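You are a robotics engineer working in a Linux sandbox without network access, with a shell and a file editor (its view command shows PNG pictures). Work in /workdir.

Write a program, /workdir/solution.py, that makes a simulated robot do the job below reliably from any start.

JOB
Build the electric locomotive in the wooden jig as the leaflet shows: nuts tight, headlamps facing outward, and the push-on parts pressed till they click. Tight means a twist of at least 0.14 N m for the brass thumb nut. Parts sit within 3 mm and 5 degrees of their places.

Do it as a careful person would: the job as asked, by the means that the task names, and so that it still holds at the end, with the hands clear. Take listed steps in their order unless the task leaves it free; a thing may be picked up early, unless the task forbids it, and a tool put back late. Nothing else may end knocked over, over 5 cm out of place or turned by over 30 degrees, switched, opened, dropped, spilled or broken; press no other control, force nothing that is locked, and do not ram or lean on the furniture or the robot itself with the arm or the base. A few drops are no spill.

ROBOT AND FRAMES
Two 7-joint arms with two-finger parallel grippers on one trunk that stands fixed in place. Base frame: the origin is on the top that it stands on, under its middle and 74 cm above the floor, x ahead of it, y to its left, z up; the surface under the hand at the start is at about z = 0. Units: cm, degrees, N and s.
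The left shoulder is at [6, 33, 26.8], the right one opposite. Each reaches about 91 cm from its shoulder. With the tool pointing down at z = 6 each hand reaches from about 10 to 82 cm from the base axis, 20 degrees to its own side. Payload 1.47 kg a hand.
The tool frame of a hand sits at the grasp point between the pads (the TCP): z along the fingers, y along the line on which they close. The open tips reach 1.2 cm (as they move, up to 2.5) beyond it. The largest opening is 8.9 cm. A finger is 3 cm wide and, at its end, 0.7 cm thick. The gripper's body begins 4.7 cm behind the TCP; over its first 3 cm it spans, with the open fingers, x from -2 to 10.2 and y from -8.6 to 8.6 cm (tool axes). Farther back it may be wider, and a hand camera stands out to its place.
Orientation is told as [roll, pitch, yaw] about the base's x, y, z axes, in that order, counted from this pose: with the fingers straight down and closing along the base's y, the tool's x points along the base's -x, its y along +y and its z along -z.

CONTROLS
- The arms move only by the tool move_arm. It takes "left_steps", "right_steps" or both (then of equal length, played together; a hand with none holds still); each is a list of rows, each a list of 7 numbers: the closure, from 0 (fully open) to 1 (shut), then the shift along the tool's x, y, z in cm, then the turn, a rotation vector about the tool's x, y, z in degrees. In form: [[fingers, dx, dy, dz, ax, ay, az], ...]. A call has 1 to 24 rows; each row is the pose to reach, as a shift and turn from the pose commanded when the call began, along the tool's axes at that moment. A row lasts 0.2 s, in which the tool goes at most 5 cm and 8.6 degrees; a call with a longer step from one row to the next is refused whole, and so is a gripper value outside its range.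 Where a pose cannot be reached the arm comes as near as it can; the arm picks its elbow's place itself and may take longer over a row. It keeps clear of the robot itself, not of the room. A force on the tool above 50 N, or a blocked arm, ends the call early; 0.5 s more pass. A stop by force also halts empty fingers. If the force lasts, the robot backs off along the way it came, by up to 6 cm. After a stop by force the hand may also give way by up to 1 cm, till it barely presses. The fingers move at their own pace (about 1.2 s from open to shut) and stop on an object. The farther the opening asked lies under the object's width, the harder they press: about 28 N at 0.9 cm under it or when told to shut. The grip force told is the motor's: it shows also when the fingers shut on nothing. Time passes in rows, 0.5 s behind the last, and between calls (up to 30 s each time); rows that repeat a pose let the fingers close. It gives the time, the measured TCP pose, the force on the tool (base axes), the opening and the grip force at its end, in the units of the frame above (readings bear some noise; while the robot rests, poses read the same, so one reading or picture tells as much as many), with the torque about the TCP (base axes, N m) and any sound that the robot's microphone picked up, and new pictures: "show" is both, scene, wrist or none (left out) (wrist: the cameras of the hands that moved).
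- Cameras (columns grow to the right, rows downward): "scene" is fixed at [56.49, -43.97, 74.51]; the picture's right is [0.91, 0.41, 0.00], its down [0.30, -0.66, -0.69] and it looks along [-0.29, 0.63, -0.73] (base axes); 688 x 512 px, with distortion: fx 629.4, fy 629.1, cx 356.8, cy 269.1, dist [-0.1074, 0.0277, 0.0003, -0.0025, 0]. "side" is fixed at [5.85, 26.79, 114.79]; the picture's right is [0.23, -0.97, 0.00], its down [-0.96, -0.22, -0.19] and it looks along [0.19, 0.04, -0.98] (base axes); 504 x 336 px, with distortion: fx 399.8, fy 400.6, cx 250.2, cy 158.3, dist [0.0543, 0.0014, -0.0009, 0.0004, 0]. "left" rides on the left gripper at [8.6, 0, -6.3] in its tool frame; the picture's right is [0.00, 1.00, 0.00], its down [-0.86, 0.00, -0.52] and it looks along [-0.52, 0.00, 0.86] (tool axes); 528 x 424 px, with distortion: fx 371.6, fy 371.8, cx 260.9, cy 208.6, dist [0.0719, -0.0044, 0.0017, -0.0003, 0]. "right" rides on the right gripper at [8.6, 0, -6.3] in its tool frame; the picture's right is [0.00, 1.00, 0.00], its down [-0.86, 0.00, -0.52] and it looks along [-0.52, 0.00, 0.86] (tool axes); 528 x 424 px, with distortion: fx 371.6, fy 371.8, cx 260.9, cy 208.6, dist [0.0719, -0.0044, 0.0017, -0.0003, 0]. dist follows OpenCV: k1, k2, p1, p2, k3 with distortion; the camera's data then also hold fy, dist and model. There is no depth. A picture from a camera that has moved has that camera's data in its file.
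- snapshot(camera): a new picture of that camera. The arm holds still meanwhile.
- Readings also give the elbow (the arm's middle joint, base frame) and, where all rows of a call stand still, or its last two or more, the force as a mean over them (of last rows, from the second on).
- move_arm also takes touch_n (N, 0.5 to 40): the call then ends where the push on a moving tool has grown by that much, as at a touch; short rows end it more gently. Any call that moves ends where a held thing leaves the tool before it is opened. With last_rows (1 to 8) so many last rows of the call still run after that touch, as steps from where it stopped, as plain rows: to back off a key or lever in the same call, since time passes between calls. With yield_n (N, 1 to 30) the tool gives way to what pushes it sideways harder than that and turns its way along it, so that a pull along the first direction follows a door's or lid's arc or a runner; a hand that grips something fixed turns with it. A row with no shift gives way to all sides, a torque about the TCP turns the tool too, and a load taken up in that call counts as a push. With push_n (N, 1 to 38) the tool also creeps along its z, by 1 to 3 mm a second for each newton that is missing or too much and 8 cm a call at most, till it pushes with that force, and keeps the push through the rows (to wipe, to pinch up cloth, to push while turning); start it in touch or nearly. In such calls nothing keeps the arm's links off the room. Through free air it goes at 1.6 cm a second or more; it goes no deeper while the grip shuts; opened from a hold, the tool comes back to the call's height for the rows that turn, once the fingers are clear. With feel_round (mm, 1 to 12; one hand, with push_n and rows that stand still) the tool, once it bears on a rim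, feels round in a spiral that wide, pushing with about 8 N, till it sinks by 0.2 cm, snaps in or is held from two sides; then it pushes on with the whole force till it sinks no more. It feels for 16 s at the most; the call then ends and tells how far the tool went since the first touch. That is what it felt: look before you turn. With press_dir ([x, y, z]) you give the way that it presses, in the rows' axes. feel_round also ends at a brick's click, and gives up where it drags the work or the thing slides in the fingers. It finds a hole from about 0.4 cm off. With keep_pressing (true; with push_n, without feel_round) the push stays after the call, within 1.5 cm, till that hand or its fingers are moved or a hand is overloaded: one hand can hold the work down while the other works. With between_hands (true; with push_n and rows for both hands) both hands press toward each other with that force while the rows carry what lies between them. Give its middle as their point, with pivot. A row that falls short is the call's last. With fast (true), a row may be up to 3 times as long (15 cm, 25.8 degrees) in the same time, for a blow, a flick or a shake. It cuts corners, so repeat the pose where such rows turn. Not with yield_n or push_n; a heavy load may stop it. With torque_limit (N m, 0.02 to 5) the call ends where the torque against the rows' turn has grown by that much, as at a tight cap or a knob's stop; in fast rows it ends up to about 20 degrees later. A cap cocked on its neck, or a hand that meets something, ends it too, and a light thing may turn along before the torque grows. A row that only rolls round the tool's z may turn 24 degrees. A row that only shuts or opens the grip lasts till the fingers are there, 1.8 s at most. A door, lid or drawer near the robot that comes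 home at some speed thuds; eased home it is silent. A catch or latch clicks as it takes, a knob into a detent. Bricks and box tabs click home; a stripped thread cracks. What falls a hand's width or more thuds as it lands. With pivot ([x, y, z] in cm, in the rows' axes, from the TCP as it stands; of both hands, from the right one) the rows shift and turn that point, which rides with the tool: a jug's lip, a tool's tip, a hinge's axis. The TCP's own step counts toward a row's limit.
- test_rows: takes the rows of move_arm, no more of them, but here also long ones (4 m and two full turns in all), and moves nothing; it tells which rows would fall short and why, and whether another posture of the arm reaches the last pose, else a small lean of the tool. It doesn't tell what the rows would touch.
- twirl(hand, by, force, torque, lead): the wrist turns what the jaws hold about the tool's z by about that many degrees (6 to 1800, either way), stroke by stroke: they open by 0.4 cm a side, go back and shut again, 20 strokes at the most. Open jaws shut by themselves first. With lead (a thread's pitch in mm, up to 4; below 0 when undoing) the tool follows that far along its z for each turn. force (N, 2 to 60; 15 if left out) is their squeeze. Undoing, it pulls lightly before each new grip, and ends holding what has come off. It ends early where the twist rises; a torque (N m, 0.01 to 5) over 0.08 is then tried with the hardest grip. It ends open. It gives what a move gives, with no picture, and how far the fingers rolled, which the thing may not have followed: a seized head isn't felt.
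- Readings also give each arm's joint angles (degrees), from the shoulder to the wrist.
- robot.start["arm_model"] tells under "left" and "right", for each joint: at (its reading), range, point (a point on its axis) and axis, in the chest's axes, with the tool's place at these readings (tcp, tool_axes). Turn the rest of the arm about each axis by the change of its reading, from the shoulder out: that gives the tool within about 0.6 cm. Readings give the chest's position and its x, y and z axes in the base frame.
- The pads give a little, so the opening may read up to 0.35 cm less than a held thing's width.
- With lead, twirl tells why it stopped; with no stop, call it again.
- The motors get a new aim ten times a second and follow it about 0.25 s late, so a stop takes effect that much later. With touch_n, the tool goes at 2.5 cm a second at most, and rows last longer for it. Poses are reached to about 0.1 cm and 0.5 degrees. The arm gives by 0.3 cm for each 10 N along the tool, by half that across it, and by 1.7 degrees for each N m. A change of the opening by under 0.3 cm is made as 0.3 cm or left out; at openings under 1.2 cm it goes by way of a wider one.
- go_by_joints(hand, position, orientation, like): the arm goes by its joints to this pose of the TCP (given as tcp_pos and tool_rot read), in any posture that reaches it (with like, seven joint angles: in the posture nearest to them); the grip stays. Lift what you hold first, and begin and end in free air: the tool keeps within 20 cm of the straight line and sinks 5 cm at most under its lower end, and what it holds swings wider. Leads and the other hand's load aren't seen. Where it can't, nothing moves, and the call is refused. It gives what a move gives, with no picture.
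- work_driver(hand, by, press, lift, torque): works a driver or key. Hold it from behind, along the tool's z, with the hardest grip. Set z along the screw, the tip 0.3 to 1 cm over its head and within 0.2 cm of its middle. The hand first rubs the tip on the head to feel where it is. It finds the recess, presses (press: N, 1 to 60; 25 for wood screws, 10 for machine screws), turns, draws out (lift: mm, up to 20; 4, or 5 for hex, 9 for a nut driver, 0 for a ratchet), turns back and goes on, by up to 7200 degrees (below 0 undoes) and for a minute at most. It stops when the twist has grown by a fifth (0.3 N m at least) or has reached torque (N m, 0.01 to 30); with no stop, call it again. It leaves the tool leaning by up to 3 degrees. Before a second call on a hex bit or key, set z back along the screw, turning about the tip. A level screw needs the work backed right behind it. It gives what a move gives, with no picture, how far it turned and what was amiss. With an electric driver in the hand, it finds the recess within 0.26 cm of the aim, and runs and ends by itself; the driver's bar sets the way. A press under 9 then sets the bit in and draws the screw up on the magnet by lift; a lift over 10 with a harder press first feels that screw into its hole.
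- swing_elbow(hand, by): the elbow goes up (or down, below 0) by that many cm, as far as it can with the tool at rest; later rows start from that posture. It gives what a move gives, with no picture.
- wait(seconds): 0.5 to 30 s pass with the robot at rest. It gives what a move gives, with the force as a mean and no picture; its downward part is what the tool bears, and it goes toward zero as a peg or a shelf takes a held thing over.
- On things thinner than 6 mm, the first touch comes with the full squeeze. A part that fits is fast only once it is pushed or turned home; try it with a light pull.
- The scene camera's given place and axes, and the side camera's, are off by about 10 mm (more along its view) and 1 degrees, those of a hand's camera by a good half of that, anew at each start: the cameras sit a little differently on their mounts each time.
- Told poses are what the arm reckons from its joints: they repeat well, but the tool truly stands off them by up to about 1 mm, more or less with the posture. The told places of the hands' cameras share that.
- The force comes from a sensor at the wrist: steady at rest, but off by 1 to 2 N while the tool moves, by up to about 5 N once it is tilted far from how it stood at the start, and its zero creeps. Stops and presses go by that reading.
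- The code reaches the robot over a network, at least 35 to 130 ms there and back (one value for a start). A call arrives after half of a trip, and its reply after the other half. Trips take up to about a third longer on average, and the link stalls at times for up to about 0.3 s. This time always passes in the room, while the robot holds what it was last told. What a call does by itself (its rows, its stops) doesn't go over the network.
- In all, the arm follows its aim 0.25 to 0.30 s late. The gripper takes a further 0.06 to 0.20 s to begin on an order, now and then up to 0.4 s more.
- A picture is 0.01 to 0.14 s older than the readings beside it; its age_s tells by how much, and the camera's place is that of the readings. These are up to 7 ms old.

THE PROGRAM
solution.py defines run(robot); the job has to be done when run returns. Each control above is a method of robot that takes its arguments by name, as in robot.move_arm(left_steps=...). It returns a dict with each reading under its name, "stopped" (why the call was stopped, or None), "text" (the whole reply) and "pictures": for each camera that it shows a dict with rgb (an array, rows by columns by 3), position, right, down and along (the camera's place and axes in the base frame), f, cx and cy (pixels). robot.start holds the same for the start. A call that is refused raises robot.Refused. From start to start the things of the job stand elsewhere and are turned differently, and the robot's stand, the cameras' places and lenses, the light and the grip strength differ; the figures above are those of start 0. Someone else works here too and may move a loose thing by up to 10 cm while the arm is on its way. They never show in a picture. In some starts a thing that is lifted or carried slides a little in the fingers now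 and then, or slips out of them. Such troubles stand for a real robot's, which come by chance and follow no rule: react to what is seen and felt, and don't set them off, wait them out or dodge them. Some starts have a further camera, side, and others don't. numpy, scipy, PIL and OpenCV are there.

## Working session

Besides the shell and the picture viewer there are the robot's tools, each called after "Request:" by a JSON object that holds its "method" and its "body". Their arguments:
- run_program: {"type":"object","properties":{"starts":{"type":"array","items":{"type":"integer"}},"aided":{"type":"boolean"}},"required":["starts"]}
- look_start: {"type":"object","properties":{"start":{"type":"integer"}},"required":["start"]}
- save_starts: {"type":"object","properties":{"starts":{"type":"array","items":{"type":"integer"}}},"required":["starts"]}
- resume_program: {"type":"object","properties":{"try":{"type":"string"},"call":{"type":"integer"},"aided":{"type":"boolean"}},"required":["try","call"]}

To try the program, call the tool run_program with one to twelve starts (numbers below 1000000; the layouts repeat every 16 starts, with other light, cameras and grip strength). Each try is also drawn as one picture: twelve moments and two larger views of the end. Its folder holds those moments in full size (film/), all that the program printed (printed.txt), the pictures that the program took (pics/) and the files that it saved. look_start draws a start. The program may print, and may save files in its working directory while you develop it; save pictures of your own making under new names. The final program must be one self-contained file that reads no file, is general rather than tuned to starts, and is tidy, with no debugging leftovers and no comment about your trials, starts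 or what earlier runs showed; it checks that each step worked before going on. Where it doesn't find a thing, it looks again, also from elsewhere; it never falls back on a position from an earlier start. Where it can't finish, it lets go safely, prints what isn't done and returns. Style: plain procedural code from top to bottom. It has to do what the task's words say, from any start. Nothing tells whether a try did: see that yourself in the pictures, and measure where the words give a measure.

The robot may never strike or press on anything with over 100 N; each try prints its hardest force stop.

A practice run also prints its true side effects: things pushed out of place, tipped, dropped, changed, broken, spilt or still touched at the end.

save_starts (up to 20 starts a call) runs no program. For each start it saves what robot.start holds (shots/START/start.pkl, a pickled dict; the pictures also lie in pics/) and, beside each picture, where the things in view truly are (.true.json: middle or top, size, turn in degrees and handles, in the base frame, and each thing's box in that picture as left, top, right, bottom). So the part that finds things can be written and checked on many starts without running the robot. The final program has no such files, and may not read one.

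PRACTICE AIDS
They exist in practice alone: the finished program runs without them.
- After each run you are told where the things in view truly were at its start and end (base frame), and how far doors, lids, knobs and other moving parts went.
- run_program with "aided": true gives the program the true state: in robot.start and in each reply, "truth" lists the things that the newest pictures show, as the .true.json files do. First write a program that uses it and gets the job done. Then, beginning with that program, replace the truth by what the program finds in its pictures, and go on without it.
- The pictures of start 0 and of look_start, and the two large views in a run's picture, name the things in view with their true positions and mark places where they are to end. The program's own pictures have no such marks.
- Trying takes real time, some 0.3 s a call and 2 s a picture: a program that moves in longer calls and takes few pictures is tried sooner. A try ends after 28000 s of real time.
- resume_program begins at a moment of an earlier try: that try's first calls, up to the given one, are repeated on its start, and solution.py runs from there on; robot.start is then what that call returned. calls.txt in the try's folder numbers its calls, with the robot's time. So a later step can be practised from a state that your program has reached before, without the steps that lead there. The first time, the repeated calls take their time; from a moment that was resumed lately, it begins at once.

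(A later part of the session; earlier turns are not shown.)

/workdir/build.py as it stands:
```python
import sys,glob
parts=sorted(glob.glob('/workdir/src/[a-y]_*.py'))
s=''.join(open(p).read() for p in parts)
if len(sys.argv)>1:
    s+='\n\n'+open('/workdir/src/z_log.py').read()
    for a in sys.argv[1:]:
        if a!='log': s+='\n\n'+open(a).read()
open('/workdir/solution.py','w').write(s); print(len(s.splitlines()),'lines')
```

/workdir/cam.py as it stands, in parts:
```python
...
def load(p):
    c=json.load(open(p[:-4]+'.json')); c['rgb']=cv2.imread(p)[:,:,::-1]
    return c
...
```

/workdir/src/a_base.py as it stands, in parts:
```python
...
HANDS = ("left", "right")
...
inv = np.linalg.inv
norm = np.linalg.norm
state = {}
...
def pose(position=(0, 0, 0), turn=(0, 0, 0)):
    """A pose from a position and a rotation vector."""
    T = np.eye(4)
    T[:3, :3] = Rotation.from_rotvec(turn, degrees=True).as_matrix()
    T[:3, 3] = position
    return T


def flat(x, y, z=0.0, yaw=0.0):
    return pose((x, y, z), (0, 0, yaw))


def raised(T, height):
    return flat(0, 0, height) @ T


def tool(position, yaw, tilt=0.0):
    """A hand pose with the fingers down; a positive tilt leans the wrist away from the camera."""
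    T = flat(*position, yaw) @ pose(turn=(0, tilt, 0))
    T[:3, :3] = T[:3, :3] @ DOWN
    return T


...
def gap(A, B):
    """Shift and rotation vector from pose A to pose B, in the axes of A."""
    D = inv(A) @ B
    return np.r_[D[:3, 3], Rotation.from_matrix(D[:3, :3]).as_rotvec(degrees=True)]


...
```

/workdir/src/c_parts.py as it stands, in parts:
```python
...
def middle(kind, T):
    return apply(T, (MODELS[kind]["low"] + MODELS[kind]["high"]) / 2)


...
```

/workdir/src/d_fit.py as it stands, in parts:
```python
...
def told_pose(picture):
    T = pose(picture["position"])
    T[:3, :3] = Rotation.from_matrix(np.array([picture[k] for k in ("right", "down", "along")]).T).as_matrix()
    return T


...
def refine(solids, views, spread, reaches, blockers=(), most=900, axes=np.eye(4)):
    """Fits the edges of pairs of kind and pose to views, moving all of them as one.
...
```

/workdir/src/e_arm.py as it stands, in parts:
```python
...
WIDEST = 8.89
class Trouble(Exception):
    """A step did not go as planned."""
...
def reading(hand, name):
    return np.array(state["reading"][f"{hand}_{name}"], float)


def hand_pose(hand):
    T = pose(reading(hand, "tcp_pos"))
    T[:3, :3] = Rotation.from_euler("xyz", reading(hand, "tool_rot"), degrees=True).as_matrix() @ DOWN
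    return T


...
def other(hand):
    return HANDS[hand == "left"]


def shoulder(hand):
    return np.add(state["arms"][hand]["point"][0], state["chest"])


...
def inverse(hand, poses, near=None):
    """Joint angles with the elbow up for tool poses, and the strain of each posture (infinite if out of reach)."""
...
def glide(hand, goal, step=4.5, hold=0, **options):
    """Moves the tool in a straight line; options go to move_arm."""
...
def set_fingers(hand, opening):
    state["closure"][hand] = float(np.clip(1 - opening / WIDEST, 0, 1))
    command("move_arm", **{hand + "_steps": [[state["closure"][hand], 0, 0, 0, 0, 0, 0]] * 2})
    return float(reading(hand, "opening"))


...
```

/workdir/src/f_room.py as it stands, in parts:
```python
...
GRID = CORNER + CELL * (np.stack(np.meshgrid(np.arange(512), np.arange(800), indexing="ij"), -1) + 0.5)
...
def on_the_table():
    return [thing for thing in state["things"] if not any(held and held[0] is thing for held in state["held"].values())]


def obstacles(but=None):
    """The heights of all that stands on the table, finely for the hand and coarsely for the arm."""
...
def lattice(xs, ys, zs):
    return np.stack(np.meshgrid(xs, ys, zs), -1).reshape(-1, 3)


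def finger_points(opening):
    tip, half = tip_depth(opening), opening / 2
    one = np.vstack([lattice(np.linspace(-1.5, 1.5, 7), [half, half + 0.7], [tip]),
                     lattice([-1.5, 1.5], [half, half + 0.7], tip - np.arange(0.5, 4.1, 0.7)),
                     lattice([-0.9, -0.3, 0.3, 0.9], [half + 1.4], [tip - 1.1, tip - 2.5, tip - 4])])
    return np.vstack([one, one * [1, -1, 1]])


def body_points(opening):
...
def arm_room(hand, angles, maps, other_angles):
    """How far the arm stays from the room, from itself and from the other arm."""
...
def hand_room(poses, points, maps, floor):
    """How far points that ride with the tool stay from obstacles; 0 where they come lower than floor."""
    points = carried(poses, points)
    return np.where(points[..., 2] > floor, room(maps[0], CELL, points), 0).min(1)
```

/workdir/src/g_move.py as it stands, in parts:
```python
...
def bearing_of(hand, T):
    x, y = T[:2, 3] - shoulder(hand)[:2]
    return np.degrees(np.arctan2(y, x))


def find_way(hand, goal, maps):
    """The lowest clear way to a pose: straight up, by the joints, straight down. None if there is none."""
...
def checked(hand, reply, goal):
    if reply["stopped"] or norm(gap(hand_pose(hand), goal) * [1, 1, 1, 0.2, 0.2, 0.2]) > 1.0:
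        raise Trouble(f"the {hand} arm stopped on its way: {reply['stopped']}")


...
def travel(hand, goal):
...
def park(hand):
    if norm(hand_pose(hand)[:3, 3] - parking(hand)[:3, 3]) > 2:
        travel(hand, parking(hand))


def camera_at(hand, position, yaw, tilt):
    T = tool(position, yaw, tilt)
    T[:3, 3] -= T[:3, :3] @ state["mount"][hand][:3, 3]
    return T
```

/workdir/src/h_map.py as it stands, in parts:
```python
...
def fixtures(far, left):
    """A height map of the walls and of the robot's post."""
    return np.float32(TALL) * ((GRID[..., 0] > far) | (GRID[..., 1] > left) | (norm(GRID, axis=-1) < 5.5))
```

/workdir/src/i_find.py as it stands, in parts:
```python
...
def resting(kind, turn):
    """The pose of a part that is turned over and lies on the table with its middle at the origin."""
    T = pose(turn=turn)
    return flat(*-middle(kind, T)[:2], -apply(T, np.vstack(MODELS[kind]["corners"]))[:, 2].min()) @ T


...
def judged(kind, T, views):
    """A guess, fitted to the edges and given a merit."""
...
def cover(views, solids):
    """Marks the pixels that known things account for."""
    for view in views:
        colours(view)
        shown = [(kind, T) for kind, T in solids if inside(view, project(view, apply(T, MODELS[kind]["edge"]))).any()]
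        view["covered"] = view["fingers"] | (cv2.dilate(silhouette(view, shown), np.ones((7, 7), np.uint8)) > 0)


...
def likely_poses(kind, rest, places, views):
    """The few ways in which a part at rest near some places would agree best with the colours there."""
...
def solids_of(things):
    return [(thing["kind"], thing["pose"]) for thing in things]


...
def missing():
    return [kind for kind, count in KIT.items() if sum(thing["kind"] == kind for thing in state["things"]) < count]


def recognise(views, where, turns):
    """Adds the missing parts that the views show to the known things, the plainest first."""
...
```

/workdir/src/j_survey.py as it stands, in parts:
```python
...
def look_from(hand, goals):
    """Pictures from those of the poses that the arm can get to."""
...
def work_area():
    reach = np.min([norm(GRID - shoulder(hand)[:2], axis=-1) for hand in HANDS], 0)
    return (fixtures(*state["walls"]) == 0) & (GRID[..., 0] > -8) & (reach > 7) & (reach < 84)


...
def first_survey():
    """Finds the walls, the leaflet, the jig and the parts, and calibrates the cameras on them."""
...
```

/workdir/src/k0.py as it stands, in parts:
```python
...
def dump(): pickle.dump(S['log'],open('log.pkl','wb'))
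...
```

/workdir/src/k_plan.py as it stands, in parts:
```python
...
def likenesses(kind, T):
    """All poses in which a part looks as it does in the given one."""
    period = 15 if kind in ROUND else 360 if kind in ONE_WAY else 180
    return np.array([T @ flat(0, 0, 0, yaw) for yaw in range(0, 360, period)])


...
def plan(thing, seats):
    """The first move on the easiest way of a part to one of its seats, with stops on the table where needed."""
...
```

View /workdir/v/leaf_all.png

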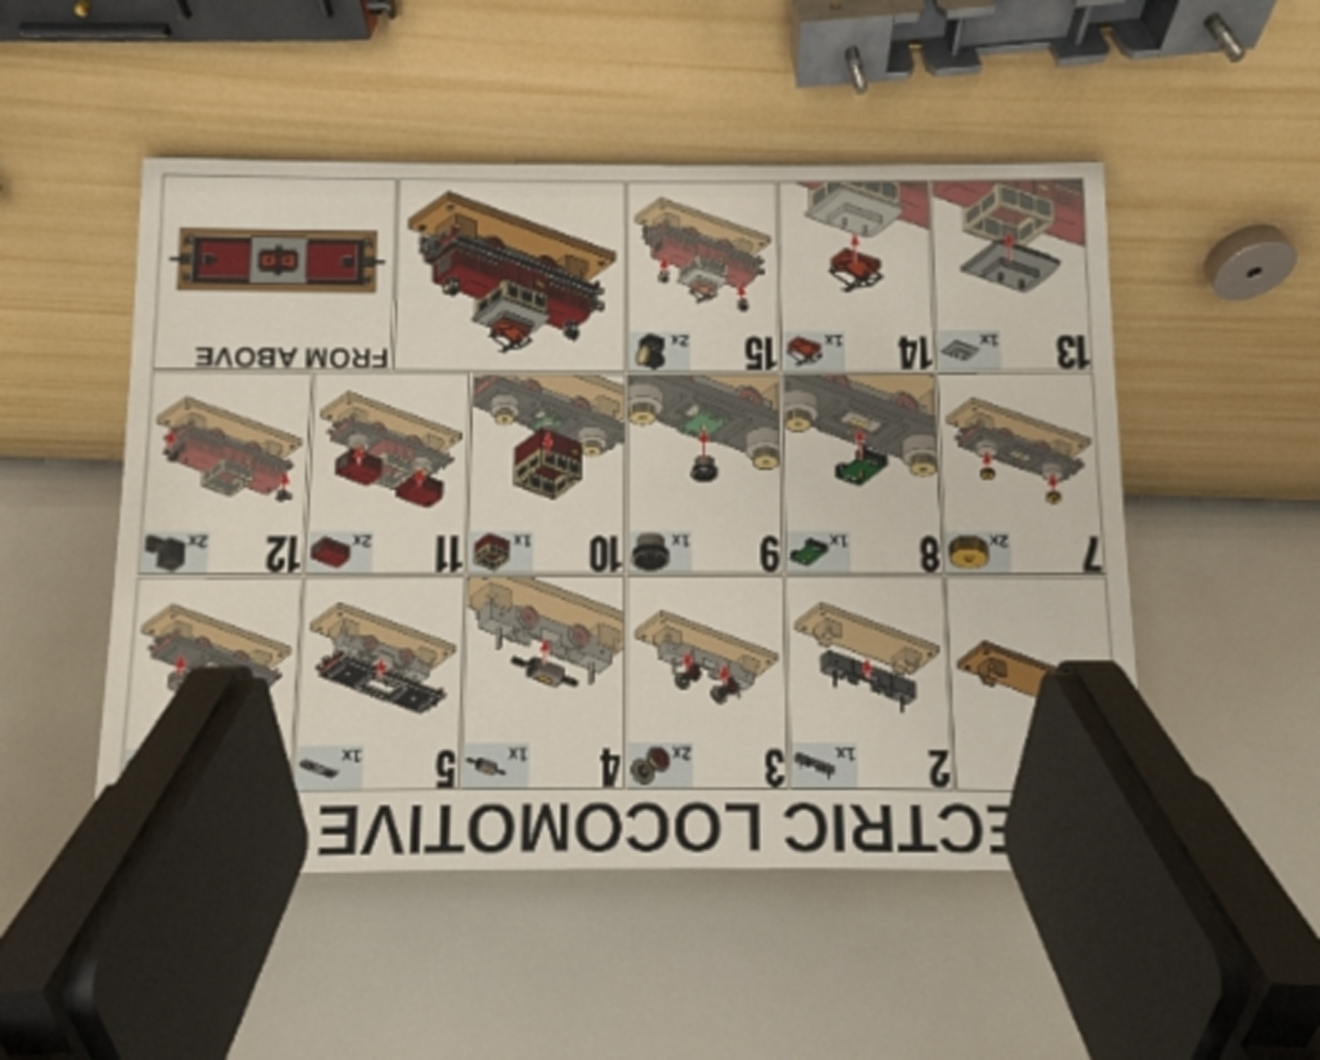

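```bash
cd /workdir
cat > src/l_handle.py <<'E'


# ---------------------------------------------------------------- taking a part and putting it down

def creep(hand, goal, step=0.3, touch=3.0):
    """Moves slowly, no farther than to a touch. Returns whether it got there."""
    return not glide(hand, goal, step, touch_n=touch)["stopped"]


def rise(hand, height):
    goal = raised(hand_pose(hand), height)
    checked(hand, glide(hand, goal, step=1.0), goal)


def surroundings(but=None):
    return solids_of(thing for thing in on_the_table() if thing is not but) + [("leaflet", state["leaflet"])]


def nearest_likeness(kind, T, wanted):
    """The pose in which a part looks as it does in T and that is turned most like another."""
    if kind in ROUND:
        turn = (inv(T) @ wanted)[:2, :2]
        return T @ flat(0, 0, 0, np.degrees(np.arctan2(turn[1, 0] - turn[0, 1], turn.trace())))
    return max(likenesses(kind, T), key=lambda P: (P[:3, :3] * wanted[:3, :3]).sum())


def relocate(thing, views):
    """Fits a loose part anew near its last place. Returns whether it is there."""
    kind, T = thing["kind"], thing["pose"]
    cover(views, surroundings(thing))
    here = middle(kind, T) * [1, 1, 0]
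    rests = [pose(-here) @ T]
    if abs(T[2, 1]) > 0.9:
        rests.append(pose(-middle(kind, T) * [1, 1, 0]) @ T @ np.eye(4))
        rests[1] = resting(kind, (-90 * np.sign(T[2, 1]), 0, 0))
    places = here + lattice(*[(0, -0.7, 0.7)] * 2, [0])
    poses = [T] + [P for rest in rests for P, _ in likely_poses(kind, rest, places, views)]
    best = max((judged(kind, P, views) for P in poses), key=lambda guess: guess["merit"])
    note("relocate", kind, round(best["merit"], 2), gap(T, nearest_likeness(kind, best["pose"], T)))
    if best["merit"] > 0.25:
        thing["pose"] = nearest_likeness(kind, best["pose"], T)
    return best["merit"] > 0.25


def hover_pose(hand, grasp, opening):
    """A pose with room for the hand from which its camera has a grasp in full view."""
    maps = obstacles()
    poses = np.array([raised(grasp @ pose((0, 0, -back)), up) for back, up in ((5.5, 0.5), (4, 2.5), (2, 4), (0, HOVER))])
    angles, strain = inverse(hand, poses)
    clear = np.isfinite(strain) & (arm_room(hand, angles, maps, reading(other(hand), "joint angles")) > 0.5)
    clear &= hand_room(poses, np.vstack([finger_points(opening), body_points(opening)]), maps, 1.0) >= 1
    return poses[clear.argmax() if clear.any() else -1]


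def roomy_opening(grasp, width, but):
    """How far the fingers can open round a part without meeting its neighbours."""
    maps = obstacles(but)
    openings = np.minimum(width + np.array([0.5, 0.8, 1.1, 1.4]), WIDEST)
    rooms = [min(hand_room(grasp[None], finger_points(opening), maps, -1)[0], 0.5) for opening in openings]
    return openings[len(rooms) - 1 - np.argmax(rooms[::-1])]


def check_grip(hand, view, spread):
    """Fits the held part to a picture. Returns how far it is from where it was thought to be."""
    thing, grip = state["held"][hand]
    kind, T = thing["kind"], view["tool"] @ grip
    if abs(view["opening"] - state["width"] + 0.1) > 0.35:
        raise Trouble(f"the {kind} is not in the hand as it should be")
    change, match = refine([(kind, T)], [view], spread, (7, 4, 2.5, 1.5, 1.2), axes=view["tool"])
    thing["pose"] = nearest_likeness(kind, change @ T, T)
    state["held"][hand] = thing, inv(view["tool"]) @ thing["pose"]
    note("grip", kind, round(match, 2), gap(T, thing["pose"]))
    return norm(middle(kind, thing["pose"]) - middle(kind, T))


def pick_up(thing, move):
    """Takes a part as planned. Returns False if a close look calls for a new plan."""
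    hand, kind = move["hand"], thing["kind"]
    park(other(hand))
    thing["pose"] = move["start"]
    opening = roomy_opening(thing["pose"] @ move["grip"], move["width"], thing)
    travel(hand, hover_pose(hand, thing["pose"] @ move["grip"], WIDEST))
    set_fingers(hand, max(opening, 5.0))
    if not relocate(thing, [look(hand)]):
        state["things"] = [known for known in state["things"] if known is not thing]
        raise Trouble(f"the {kind} is not where it was")
    if norm(gap(move["start"], thing["pose"]) * [1, 1, 1, 0.08, 0.08, 0.08]) > 1.0:
        return False
    grasp = thing["pose"] @ move["grip"]
    set_fingers(hand, roomy_opening(grasp, move["width"], thing))
    if not (creep(hand, raised(grasp, 3.0), 0.5) and creep(hand, grasp)):
        raise Trouble(f"the fingers met something on their way to the {kind}")
    set_fingers(hand, 0)
    state["held"][hand], state["width"] = (thing, inv(move["grip"])), move["width"]
    check_grip(hand, look(hand), (0.2, 0.1, 0.02, 0.3, 0.3, 2))
    rise(hand, 2.0)
    return True


def let_go(hand, spare, height):
    thing, grip = state["held"][hand]
    thing["pose"] = hand_pose(hand) @ grip
    set_fingers(hand, min(state["width"] + spare, WIDEST))
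    state["held"][hand] = None
    rise(hand, height)


def put_down(hand, place):
    """Stands the held part on the table."""
    thing, grip = state["held"][hand]
    travel(hand, raised(place @ inv(grip), 2.5))
    check_grip(hand, look(hand), (0.2, 0.1, 0.2, 0.5, 4, 1))
    creep(hand, raised(place @ inv(state["held"][hand][1]), -0.4), 0.2, 2.0)
    let_go(hand, 1.0, 4.0)
    thing["pose"] = place
E
cat > src/m_seat.py <<'E'


# ---------------------------------------------------------------- fitting a part

# The leaflet's steps. Each part has what it sits on, its distance from the middle (a pair has one each way), its
# height over the underside of the chassis, and how far it has to be lifted to come clear of its seat.
STEPS = dict(chassis=("jig", 0, 0, 1.2), wheelset=("chassis", 3.6, -0.5, 3.3), motor=("chassis", 0, 1.2, 1.6),
             footplate=("chassis", 0, 1.8, 2.7), disc=("chassis", 6.4, 3.2, 2.3), nut=("chassis", 6.4, 4.6, 0.9),
             board=("footplate", 0, 3.2, 0.8), speaker=("board", 0, 4.2, 0.7), cab=("footplate", 0, 3.2, 2.4),
             bonnet=("footplate", 6.075, 3.2, 5.2), coupling=("footplate", 10.75, 2.18, 0.95),
             roof=("cab", 0, 7.7, 0.7), pantograph=("roof", 0, 9.8, 0.6), lamp=("bonnet", 8.095, 6.45, 0.65))
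PUSH_ON = ("board", "speaker", "cab", "bonnet", "coupling", "roof", "pantograph", "lamp")


def assembly():
    return [thing for thing in state["things"] if "seat" in thing]


def seats_of(kind):
    """A part's seats in the jig's axes."""
    _, x, z, _ = STEPS[kind]
    return [flat(0, 0, 2.55, yaw) @ flat(x, 0, z) for yaw in ((0, 180) if x else (0,))]


def open_seats(kind):
    taken = [thing["seat"][:3, 3] for thing in assembly() if thing["kind"] == kind]
    return [seat for seat in seats_of(kind) if all(norm(seat[:3, 3] - place) > 1 for place in taken)]


def host_of(kind, seat):
    hosts = [thing for thing in assembly() if thing["kind"] == STEPS[kind][0]]
    return min(hosts, key=lambda host: norm(host["seat"][:3, 3] - seat[:3, 3]))


def seat_pose(kind, seat):
    host = host_of(kind, seat)
    return host["pose"] @ inv(host["seat"]) @ seat


def sight_assembly(view, host, blockers):
    """Fits all that is built so far to a picture, then the part that the next one sits on by itself."""
    built = assembly()
    change, match = refine(solids_of(built), [view], (0.3, 0.3, 0.08, 0.15, 0.15, 0.7), (6, 4, 2.5, 1.5, 1.2), blockers,
                           axes=host["pose"])
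    if match < 0.2:
        raise Trouble("the locomotive is not where it was")
    note("assembly", round(match, 2), gap(host["pose"], change @ host["pose"]))
    for thing in built:
        thing["pose"] = change @ thing["pose"]
    rest = solids_of(thing for thing in built if thing is not host)
    change, match = refine(solids_of([host]), [view], (0.03, 0.03, 0.003, 0.01, 0.01, 0.2), (2.5, 1.5, 1.2), rest + blockers,
                           axes=host["pose"])
    note("host", host["kind"], round(match, 2), gap(host["pose"], change @ host["pose"]))
    host["pose"] = change @ host["pose"]


def height_over(hand, goal):
    """How far the held part still is over a pose, allowing for the give of the arm."""
    return (hand_pose(hand) @ state["held"][hand][1])[2, 3] - goal[2, 3]


def stand_still(hand, rows, **options):
    return command("move_arm", **{hand + "_steps": [[state["closure"][hand], 0, 0, 0, 0, 0, 0]] * rows}, **options)


def line_up(hand, seat):
    """Brings the held part over its seat by sight. Returns the seat's pose."""
    thing, grip = state["held"][hand]
    kind = thing["kind"]
    view = look(hand)
    check_grip(hand, view, (0.1, 0.1, 0.02, 0.3, 1.0, 1))
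    sight_assembly(view, host_of(kind, seat), solids_of([thing]))
    return nearest_likeness(kind, seat_pose(kind, seat), thing["pose"])


def fit_part(hand, goal):
    thing, grip = state["held"][hand]
    kind = thing["kind"]
    seat = min(seats_of(kind), key=lambda seat: norm(seat_pose(kind, seat)[:3, 3] - goal[:3, 3]))
    lead = STEPS[kind][3]
    aside = flat(0.3 * (kind == "bonnet"), 0)
    travel(hand, raised(goal @ aside @ inv(grip), lead + 1.0))
    goal = line_up(hand, seat)
    grip = state["held"][hand][1]
    creep(hand, raised(goal @ aside @ inv(grip), lead + 0.4))
    if kind == "bonnet":
        creep(hand, raised(goal @ aside @ inv(grip), 0.8))
        creep(hand, raised(goal @ inv(grip), 0.8), 0.1)
    creep(hand, raised(goal @ inv(grip), 0.5 if kind == "motor" else -0.3), 0.15, 2.5)
    note("touch", kind, round(height_over(hand, goal), 2))
    look(hand)
    if kind == "nut":
        stand_still(hand, 5, push_n=3)
        note("pushed", kind, round(height_over(hand, goal), 2))
        for _ in range(4):
            reply = command("twirl", hand=hand, by=720, force=20, torque=0.2, lead=1.5)
            note("twirled", kind, round(height_over(hand, goal), 2))
            look(hand)
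            if reply["stopped"]:
                break
    elif kind != "motor":
        for force in (6, 12, 18, 25, 32) if kind in PUSH_ON else (5,):
            reply = stand_still(hand, 8, push_n=force)
            note("pushed", kind, force, round(height_over(hand, goal), 2))
            if "click" in reply["text"]:
                break
        if height_over(hand, goal) > 0.3:
            reply = stand_still(hand, 8, push_n=force, feel_round=4)
            note("felt", kind, force, round(height_over(hand, goal), 2))
        look(hand)
    let_go(hand, 0.6, 5.0)
    thing.update(seat=inv(host_of(kind, seat)["pose"] @ inv(host_of(kind, seat)["seat"])) @ goal, pose=goal)
    set_fingers(hand, 6.0)
    view = look(hand)
    sight_assembly(view, host_of(kind, seat), [])
    rest = solids_of(known for known in assembly() if known is not thing)
    change, match = refine(solids_of([thing]), [view], (0.1, 0.1, 0.3, 2, 2, 2), (7, 4, 2.5, 1.5, 1.2), rest, axes=thing["pose"])
    note("SEATED", kind, round(match, 2), gap(thing["pose"], change @ thing["pose"]))
E
cat > src/n_job.py <<'E'


# ---------------------------------------------------------------- the job

def begin(robot):
    state.update(robot=robot, reading=robot.start, arms=robot.start["arm_model"], things=[], wood={},
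                 chest=np.array(robot.start["chest position"]), closure=dict.fromkeys(HANDS, 0.0),
                 held=dict.fromkeys(HANDS), zoom=dict.fromkeys(HANDS, 1.0), clutter=fixtures(60, 56))
    state["told mount"] = {hand: inv(hand_pose(hand)) @ told_pose(robot.start["pictures"][hand]) for hand in HANDS}
    state["mount"] = dict(state["told mount"])


def loose(kind):
    return [thing for thing in state["things"] if thing["kind"] == kind and "seat" not in thing]


def search(place):
    """Looks round a place for missing parts."""
    hand = min(HANDS, key=lambda hand: norm(place[:2] - shoulder(hand)[:2]))
    bearing = bearing_of(hand, pose(place))
    goals = []
    for turn in (0, 70, -70):
        for tilt in (10, 30):
            T = tool((place[0], place[1], 0), bearing + 180 + turn, tilt)
            C = T @ state["mount"][hand]
            goal = camera_at(hand, np.array([place[0], place[1], 0]) - 36 * C[:3, 2], bearing + 180 + turn, tilt)
            if find_way(hand, goal, obstacles()):
                goals.append(goal)
                break
    set_fingers(hand, WIDEST)
    views = look_from(hand, goals)
    where = work_area() & (norm(GRID - place[:2], axis=-1) < 18)
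    recognise(views, where, as_laid_out)
    note("searched", missing())


def advance(kind):
    """Makes one move with a part of a kind: to its seat, or to a place on the table that is better to take it from."""
    thing = loose(kind)[0]
    move = plan(thing, [seat_pose(kind, seat) for seat in open_seats(kind)])
    note("PLAN", kind, move["hand"], round(move["cost"], 1), move["seated"], move["start"][:3, 3], move["goal"][:3, 3])
    if not np.isfinite(move["cost"]):
        raise Trouble(f"the {kind} is out of reach")
    try:
        picked = pick_up(thing, move)
    except Trouble as trouble:
        note("TROUBLE", trouble)
        if kind not in missing():
            raise
        return search(thing["pose"][:3, 3])
    if picked:
        (fit_part if move["seated"] else put_down)(move["hand"], move["goal"])


def run(robot):
    begin(robot)
    first_survey()
    state["things"][0]["seat"] = np.eye(4)
    for kind in STEPS:
        while open_seats(kind):
            advance(kind)
E
cat > src/z_log.py <<'E'
import time as _time, pickle as _pickle, traceback as _tb, os as _os, glob as _glob
np.set_printoptions(suppress=True, linewidth=220, precision=2)
def note(*a):
    with open('log.txt', 'a') as f: print(f"[{state.get('calls',0)} t={state['reading']['time_s']:.0f} cpu={_time.process_time():.0f}]", *a, file=f)
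_command = command
def command(name, **kw):
    state['calls'] = state.get('calls', 0) + 1
    try: r = _command(name, **kw)
    except Trouble as e: note('REFUSED', name, e); raise
    h = kw.get('hand') or ('left' if 'left_steps' in kw else 'right' if 'right_steps' in kw else None)
    rest = [l for l in r['text'].split('\n') if not l.startswith(('left_', 'right_', 'chest', 'time_s', 'truth')) and 'joints allow a turn' not in l]
    extra = {k: v for k, v in r.items() if not k.startswith(('left', 'right', 'chest', 'time_s', 'truth', 'text', 'pictures')) and v is not None}
    if h:
        rows = kw.get(h + '_steps')
        o = {k: v for k, v in kw.items() if k not in ('hand', 'like', 'position', 'orientation', h + '_steps')}
        note('  >', name, h[0], (len(rows), np.round(rows[-1], 2).tolist()) if rows else '', o or '', 'tcp', r[h + '_tcp_pos'], r[h + '_tool_rot'], 'F', r[h + '_ft_force'], 'M', r[h + '_ft_torque'], 'w', r[h + '_opening'], r[h + '_gripper_force'], 'q', np.round(r[h + '_joint angles']).astype(int).tolist(), rest or '', extra or '')
    elif name == 'wait' and (rest or extra): note('  > wait', rest, extra)
    if 'truth' in r: state['truth'] = r['truth']
    return r
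_look = look
def look(hand):
    v = _look(hand); v['number'] = state['views'] = state.get('views', -1) + 1
    with open('views.pkl', 'ab') as f:
        _pickle.dump({**{k: x for k, x in v.items() if k in ('hand','tool','opening','focal','centre','dist','number')}, 'rgb': cv2.imencode('.png', v['rgb'])[1], 'call': state['calls'], 'mount': dict(state['mount']), 'zoom': dict(state['zoom']), 'told mount': state['told mount'], 'wood': dict(state['wood']), 'q': {h: reading(h, 'joint angles') for h in HANDS}, 'tcp': hand_pose(hand), 'held': state['held'][hand] and (state['held'][hand][0]['kind'], state['held'][hand][1]),
                      'things': [(t['kind'], t['pose']) for t in on_the_table()], 'truth': state.get('truth'), 'leaflet': state.get('leaflet')}, f)
    note('  view', v['number'], hand, 'F', state['reading'][hand + '_ft_force'])
    return v
def checkpoint(name):
    import gzip
    with gzip.open(f"ck_{state['calls']:04d}_{name}.pkl.gz", 'wb', 1) as f:
        _pickle.dump({k: v for k, v in state.items() if k not in ('robot', 'reading')}, f)
def restore(robot, path):
    import gzip
    state.update(_pickle.load(gzip.open(path)), robot=robot, reading=robot.start)
_advance = advance
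def advance(kind):
    checkpoint(kind)
    return _advance(kind)
_run = run
def run(robot):
    try: _run(robot)
    except Exception: note('CRASH', _tb.format_exc()); print('CRASH', _tb.format_exc()[-300:])
    note('END')
E
sed -i '/rests.append(pose(-middle(kind, T) \* \[1, 1, 0\]) @ T @ np.eye(4))/d; s/        rests\[1\] = resting(kind, (-90 \* np.sign(T\[2, 1\]), 0, 0))/        rests.append(resting(kind, (-90 * np.sign(T[2, 1]), 0, 0)))/' src/l_handle.py
sed -i '/state\["frame"\] = raised/d' src/j_survey.py
python build.py log; export OMP_NUM_THREADS=1 OPENBLAS_NUM_THREADS=1; (python t_plan.py 0 1 2 > o0 2>&1 &) ; python t_plan.py 3 10 12 > o1 2>&1; sleep 5; cat o0 o1
```

```text
1761 lines
0 chas:R11/19 R2 whee:L2 whee:L10/-20 L2 moto:L4 foot:R1 disc:L1 disc:L1 nut:L1 nut:L2 boar:L9/-9 R0 spea:L10/-40 R0 cab:L3 bonn:R1 bonn:L1 coup:L2 coup:L2 roof:L8/-20 R0 pant:R1 lamp:L14/49 R0 lamp:R13/49 L1  35
1 chas:L0 whee:R0 whee:R8/-10 L0 moto:R10 L0 foot:L0 disc:R0 disc:L1 nut:R0 nut:L12/10 L0 boar:L0 spea:L11/-39 L0 cab:L2 bonn:R12/-29 R1 bonn:L3 coup:L12/19 L1 coup:R4 roof:R9/-19 R1 pant:L12/-40 L0 lamp:R12/60 R0 lamp:L18 R12/49 L1  22
2 chas:L4 whee:L3 whee:L4 moto:L11/-30 R0 foot:R0 disc:L1 disc:L2 nut:L1 nut:L1 boar:L2 spea:L1 cab:R10/9 R0 bonn:R3 bonn:L1 coup:Linf coup:L12/10 L1 roof:L3 pant:R9/-19 L1 lamp:R16 R10/59 R0 lamp:R19/-20 R10/60 L1  17
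3 chas:L0 whee:R0 whee:R0 moto:R0 foot:L0 disc:R10/-30 L0 disc:L1 nut:L1 nut:R0 boar:R9/-19 R0 spea:L8/-9 L0 cab:L9/-30 L0 bonn:R1 bonn:R1 coup:Linf coup:R1 roof:L0 pant:R9/-20 R0 lamp:R13/49 R0 lamp:L18/-14 R10/60 R0  36
10 chas:R0 whee:R7 R0 whee:R9/30 R0 moto:R2 foot:R0 disc:L1 disc:L3 nut:R10/-20 R0 nut:L11/-40 R0 boar:L3 spea:L1 cab:R12/50 R0 bonn:R2 bonn:L3 coup:R1 coup:R3 roof:R0 pant:L1 lamp:R18 L10/50 R0 lamp:L20/-29 L10/60 R0  21
12 chas:R0 whee:R9/-20 R0 whee:R2 moto:L0 foot:R0 disc:L9/-19 L1 disc:L11/-39 L1 nut:R1 nut:R10/9 R0 boar:L1 spea:R1 cab:R0 bonn:R1 bonn:L0 coup:R9/-10 L1 coup:L4 roof:L1 pant:R1 lamp:L11/49 L0 lamp:R15 L9/60 R0  17
```

Request:
{"method": "run_program", "body": {"starts": [0,12], "aided": true}}

```text
start 0: the program ran to its end; ended at 128 s after 69 calls; force stops 0; side effects: none; picture: runs/012_start0/film.png
truly, at the start (base frame, cm): cast chassis block middle [21.3, 32.6, 2.8], turned -82.0 degrees; red driving wheelset middle [29.3, 45.8, 1.4], turned -105.0 degrees; red driving wheelset middle [34.4, 57.9, 1.4], turned -113.0 degrees; twin-worm motor middle [19.1, 53.9, 1.0], turned 3.0 degrees; black footplate middle [42.7, 9.2, 1.1], turned 91.0 degrees; round ballast disc middle [62.4, 65.9, 0.7], turned -16.0 degrees; round ballast disc middle [49.2, 73.4, 0.7], turned 44.0 degrees; locomotive cab middle [45.4, 32.0, 2.6], turned 32.0 degrees; red bonnet middle [30.3, -6.0, 2.0], turned 168.0 degrees; red bonnet middle [34.2, 15.3, 2.0], turned -21.0 degrees; hook coupling middle [43.9, 41.9, 0.8], turned 41.0 degrees; hook coupling middle [48.5, 53.3, 0.8], turned -127.0 degrees; brass thumb nut middle [10.7, 59.7, 0.6], turned -17.0 degrees; brass thumb nut middle [37.2, 66.0, 0.6],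 turned 40.0 degrees; green decoder board middle [61.2, 56.5, 0.9], turned 7.0 degrees; small loudspeaker middle [15.7, 44.7, 0.7], turned -2.0 degrees
truly, at the end (base frame, cm): cast chassis block middle [16.8, 13.2, 2.8], turned 0.0 degrees; red driving wheelset middle [29.3, 45.8, 1.4], turned -105.0 degrees; red driving wheelset middle [34.4, 57.9, 1.4], turned -113.0 degrees; twin-worm motor middle [19.1, 53.9, 1.0], turned 3.0 degrees; black footplate middle [42.7, 9.2, 1.1], turned 91.0 degrees; round ballast disc middle [62.4, 65.9, 0.7], turned -16.0 degrees; round ballast disc middle [49.2, 73.4, 0.7], turned 44.0 degrees; locomotive cab middle [45.4, 32.0, 2.6], turned 32.0 degrees; red bonnet middle [30.3, -6.0, 2.0], turned 168.0 degrees; red bonnet middle [34.2, 15.3, 2.0], turned -21.0 degrees; hook coupling middle [43.9, 41.9, 0.8], turned 41.0 degrees; hook coupling middle [48.5, 53.3, 0.8], turned -127.0 degrees; brass thumb nut middle [10.7, 59.7, 0.6], turned -17.0 degrees; brass thumb nut middle [37.2, 66.0, 0.6], turned 40.0 degrees; green decoder board middle [61.2, 56.5, 0.9], turned 7.0 degrees; small loudspeaker middle [15.7, 44.7, 0.7], turned -2.0 degrees
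CRASH ick_up
    travel(hand, hover_pose(hand, thing["pose"] @ move["grip"], WIDEST))
    ~~~~~~^^^^^^^^^^^^^^^^^^^^^^^^^^^^^^^^^^^^^^^^^^^^^^^^^^^^^^^^^^^^^^
  File "solution.py", line 850, in travel
    raise Trouble(f"the {hand} arm has no clear way")
<run_path>.Trouble: the right arm has no clear way

start 12: the program ran to its end; ended at 271 s after 171 calls; force stops 0; side effects: sc motor is still touched; picture: runs/012_start12/film.png
truly, at the start (base frame, cm): cast chassis block middle [42.5, 14.0, 2.8], turned 131.0 degrees; red driving wheelset middle [17.7, 29.0, 1.4], turned -80.0 degrees; red driving wheelset middle [23.8, 25.0, 1.4], turned -80.0 degrees; twin-worm motor middle [42.9, 49.6, 1.0], turned 1.0 degrees; black footplate middle [40.2, -5.3, 1.1], turned -173.0 degrees; round ballast disc middle [59.4, 39.3, 0.7], turned 113.0 degrees; round ballast disc middle [11.6, 46.9, 0.7], turned -123.0 degrees; locomotive cab middle [45.6, -22.4, 2.6], turned -130.0 degrees; red bonnet middle [22.7, -6.7, 2.0], turned -148.0 degrees; red bonnet middle [34.5, -34.2, 2.0], turned 108.0 degrees; hook coupling middle [25.1, 12.4, 0.8], turned -44.0 degrees; hook coupling middle [46.2, 27.6, 0.8], turned 5.0 degrees; brass thumb nut middle [36.1, 24.8, 0.6], turned -168.0 degrees; brass thumb nut middle [24.2, 36.9, 0.6], turned -37.0 degrees; green decoder board middle [38.5, 32.2, 0.9], turned -110.0 degrees; small loudspeaker middle [21.0, 15.9, 0.7], turned -83.0 degrees
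truly, at the end (base frame, cm): cast chassis block middle [32.0, 12.0, 5.4], turned 90.0 degrees; red driving wheelset middle [32.0, 15.6, 3.7], turned -90.0 degrees; red driving wheelset middle [32.0, 8.3, 3.7], turned -90.0 degrees; twin-worm motor middle [31.8, 12.2, 7.3], turned 90.0 degrees; black footplate middle [40.2, -5.3, 1.1], turned -173.0 degrees; round ballast disc middle [59.4, 39.3, 0.7], turned 113.0 degrees; round ballast disc middle [11.6, 46.9, 0.7], turned -123.0 degrees; locomotive cab middle [45.6, -22.4, 2.6], turned -130.0 degrees; red bonnet middle [22.7, -6.7, 2.0], turned -148.0 degrees; red bonnet middle [34.5, -34.2, 2.0], turned 108.0 degrees; hook coupling middle [25.1, 12.4, 0.8], turned -44.0 degrees; hook coupling middle [46.2, 27.6, 0.8], turned 5.0 degrees; brass thumb nut middle [36.1, 24.8, 0.6], turned -168.0 degrees; brass thumb nut middle [24.2, 36.9, 0.6], turned -37.0 degrees; green decoder board middle [38.5, 32.2, 0.9], turned -110.0 degrees; small loudspeaker middle [21.0, 15.9, 0.7], turned -83.0 degrees
CRASH ne_up
    sight_assembly(view, host_of(kind, seat), solids_of([thing]))
    ~~~~~~~~~~~~~~^^^^^^^^^^^^^^^^^^^^^^^^^^^^^^^^^^^^^^^^^^^^^^^
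  File "solution.py", line 1583, in sight_assembly
    raise Trouble("the locomotive is not where it was")
<run_path>.Trouble: the locomotive is not where it was
```

```bash
cd /workdir; grep -v '>' runs/012_start0/log.txt | cut -c1-200 | tail -22; echo; grep -v '>' runs/012_start12/log.txt | cut -c1-200 | tail -n +14
```

```text
[66 t=122 cpu=34]   view 16 right F [0.1, 0.0, -2.1]
[66 t=122 cpu=34] grip chassis 0.63 [ 0.14 -0.01 -0.07  0.02 -2.24  0.23]
[69 t=128 cpu=35] PLAN chassis right 1.5 True [16.88 13.12  0.  ] [31.86 31.98  2.46]
[69 t=128 cpu=36] TROUBLE the right arm has no clear way
[69 t=128 cpu=36] CRASH Traceback (most recent call last):
  File "solution.py", line 1759, in run
    try: _run(robot)
         ~~~~^^^^^^^
  File "solution.py", line 1716, in run
    advance(kind)
    ~~~~~~~^^^^^^
  File "solution.py", line 1756, in advance
    return _advance(kind)
  File "solution.py", line 1700, in advance
    picked = pick_up(thing, move)
  File "solution.py", line 1504, in pick_up
    travel(hand, hover_pose(hand, thing["pose"] @ move["grip"], WIDEST))
    ~~~~~~^^^^^^^^^^^^^^^^^^^^^^^^^^^^^^^^^^^^^^^^^^^^^^^^^^^^^^^^^^^^^^
  File "solution.py", line 850, in travel
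    raise Trouble(f"the {hand} arm has no clear way")

[69 t=128 cpu=36] END

[46 t=92 cpu=35]   view 12 right F [0.0, -0.3, -0.2]
[46 t=92 cpu=35] relocate chassis 0.58 [ 0.23  0.09 -0.04 -0.02 -0.06  0.05]
[52 t=101 cpu=35]   view 13 right F [0.0, -0.2, -0.2]
[52 t=101 cpu=35] grip chassis 0.72 [-0.1  -0.01 -0.04 -0.1  -0.19  0.19]
[58 t=108 cpu=35]   view 14 right F [-0.1, -0.2, -2.2]
[58 t=108 cpu=35] grip chassis 0.73 [-0.01  0.   -0.02 -0.17 -0.11 -0.03]
[58 t=108 cpu=35] assembly 0.82 [ 0.1   0.14 -0.13  0.02  0.05  0.11]
[58 t=108 cpu=35] host jig 0.82 [ 0. -0. -0.  0.  0.  0.]
[60 t=112 cpu=35] touch chassis 0.79
[62 t=113 cpu=35]   view 15 right F [-0.1, -0.4, -2.8]
[63 t=115 cpu=35] pushed chassis 5 0.65
[64 t=117 cpu=35] felt chassis 5 0.14
[66 t=118 cpu=35]   view 16 right F [0.2, 0.1, -2.4]
[71 t=124 cpu=35]   view 17 right F [0.1, 0.1, -0.3]
[71 t=124 cpu=35] assembly 0.74 [-0.01  0.01  0.04 -0.16  0.17 -0.12]
[71 t=124 cpu=35] host jig 0.71 [-0.01 -0.01 -0.    0.   -0.    0.12]
[71 t=124 cpu=35] SEATED chassis 0.78 [ 0.01  0.    0.02  0.03  0.03 -0.06]
[71 t=124 cpu=39] PLAN wheelset right 9.3 False [17.79 29.12 -0.01] [43.38  5.88  0.  ]
[77 t=137 cpu=40]   view 18 right F [-0.1, 0.0, -0.2]
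[77 t=137 cpu=40] relocate wheelset 0.5 [ 0.07 -0.14 -0.03  0.01 -0.    0.08]
[83 t=146 cpu=40]   view 19 right F [0.0, -0.2, 0.1]
[83 t=146 cpu=40] grip wheelset 0.66 [-0.05  0.07  0.02 -0.04 -0.4   1.11]
[89 t=152 cpu=40]   view 20 right F [0.2, 0.1, -0.5]
[89 t=152 cpu=40] grip wheelset 0.85 [ 0.03  0.3  -0.11  0.26  0.05 -0.22]
[92 t=159 cpu=41] PLAN wheelset right 0.2 True [43.38  5.88  0.  ] [31.92 15.81  1.94]
[96 t=164 cpu=41]   view 21 right F [0.3, -0.1, 0.2]
[96 t=164 cpu=41] relocate wheelset 0.43 [ 0.17 -0.07 -0.01 -0.02  0.   -0.01]
[102 t=173 cpu=41]   view 22 right F [0.0, -0.3, 0.1]
[102 t=173 cpu=41] grip wheelset 0.75 [-0.   -0.02 -0.04 -0.01 -0.   -0.4 ]
[108 t=179 cpu=41]   view 23 right F [-0.2, -0.3, -0.7]
[108 t=179 cpu=41] grip wheelset 0.79 [-0.01  0.01 -0.03  0.12 -0.04 -0.02]
[108 t=179 cpu=41] assembly 0.71 [ 0.03 -0.03  0.03  0.04  0.01 -0.06]
[108 t=179 cpu=41] host chassis 0.77 [-0.02  0.    0.    0.   -0.   -0.03]
[111 t=187 cpu=42] touch wheelset 0.28
[113 t=188 cpu=42]   view 24 right F [-0.3, -0.2, -0.1]
[114 t=190 cpu=42] pushed wheelset 5 0.28
[116 t=192 cpu=42]   view 25 right F [-1.8, -3.1, 5.7]
[121 t=198 cpu=42]   view 26 right F [-0.1, -0.5, -0.5]
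[121 t=198 cpu=42] assembly 0.68 [ 0.01  0.02 -0.04  0.1  -0.04  0.04]
[121 t=198 cpu=42] host chassis 0.76 [-0.  0.  0.  0.  0.  0.]
[121 t=198 cpu=42] SEATED wheelset 0.64 [ 0.12  0.    0.26  0.01  0.19 -0.23]
[121 t=198 cpu=42] PLAN wheelset right 1.6 True [23.93 25.1   0.01] [31.92  8.62  1.95]
[127 t=204 cpu=43]   view 27 right F [-0.2, 0.0, -0.2]
[127 t=204 cpu=43] relocate wheelset 0.44 [ 0.17  0.17 -0.01 -0.   -0.    0.53]
[133 t=212 cpu=43]   view 28 right F [-0.3, -0.3, -0.3]
[133 t=212 cpu=43] grip wheelset 0.58 [-0.11 -0.03 -0.03 -0.08 -0.02  0.43]
[139 t=220 cpu=43]   view 29 right F [0.1, -0.3, -0.5]
[139 t=220 cpu=43] grip wheelset 0.65 [-0.01  0.   -0.03  0.   -0.08 -0.08]
[139 t=220 cpu=43] assembly 0.7 [ 0.02 -0.01  0.02 -0.02  0.05 -0.05]
[139 t=220 cpu=43] host chassis 0.79 [ 0.    0.    0.   -0.    0.    0.05]
[142 t=228 cpu=43] touch wheelset 0.37
[144 t=229 cpu=43]   view 30 right F [-0.1, -0.6, 0.1]
[145 t=231 cpu=43] pushed wheelset 5 0.37
[146 t=237 cpu=43] felt wheelset 5 0.38
[148 t=238 cpu=43]   view 31 right F [-0.7, 0.5, 0.2]
[153 t=244 cpu=43]   view 32 right F [-0.3, -0.2, -0.2]
[153 t=244 cpu=43] assembly 0.63 [-0.08  0.    0.04 -0.    0.04  0.13]
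[153 t=244 cpu=43] host chassis 0.78 [-0.    0.    0.   -0.    0.    0.06]
[153 t=244 cpu=43] SEATED wheelset 0.64 [ 0.   -0.06  0.2  -0.31 -0.   -0.03]
[153 t=244 cpu=44] PLAN motor left 0.3 True [42.95 49.67  0.02] [31.92 12.16  3.69]
[159 t=254 cpu=45]   view 33 left F [-0.2, 0.2, 0.1]
[159 t=254 cpu=45] relocate motor 0.52 [-0.05 -0.06  0.01  0.    0.01 -0.41]
[165 t=263 cpu=45]   view 34 left F [-0.1, -0.2, 0.2]
[165 t=263 cpu=45] grip motor 0.6 [-0.05  0.   -0.    0.07  0.1  -0.01]
[171 t=271 cpu=45]   view 35 left F [0.0, 0.0, -0.4]
[171 t=271 cpu=45] grip motor 0.64 [-0.01 -0.02 -0.01 -0.01  0.06 -0.01]
[171 t=271 cpu=45] CRASH Traceback (most recent call last):
  File "solution.py", line 1759, in run
    try: _run(robot)
         ~~~~^^^^^^^
  File "solution.py", line 1716, in run
    advance(kind)
    ~~~~~~~^^^^^^
  File "solution.py", line 1756, in advance
    return _advance(kind)
  File "solution.py", line 1707, in advance
    (fit_part if move["seated"] else put_down)(move["hand"], move["goal"])
    ~~~~~~~~~~~~~~~~~~~~~~~~~~~~~~~~~~~~~~~~~~^^^^^^^^^^^^^^^^^^^^^^^^^^^^
  File "solution.py", line 1620, in fit_part
    goal = line_up(hand, seat)
  File "solution.py", line 1609, in line_up
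    sight_assembly(view, host_of(kind, seat), solids_of([thing]))
    ~~~~~~~~~~~~~~^^^^^^^^^^^^^^^^^^^^^^^^^^^^^^^^^^^^^^^^^^^^^^^
  File "solution.py", line 1583, in sight_assembly
    raise Trouble("the locomotive is not where it was")

[171 t=271 cpu=45] END
```

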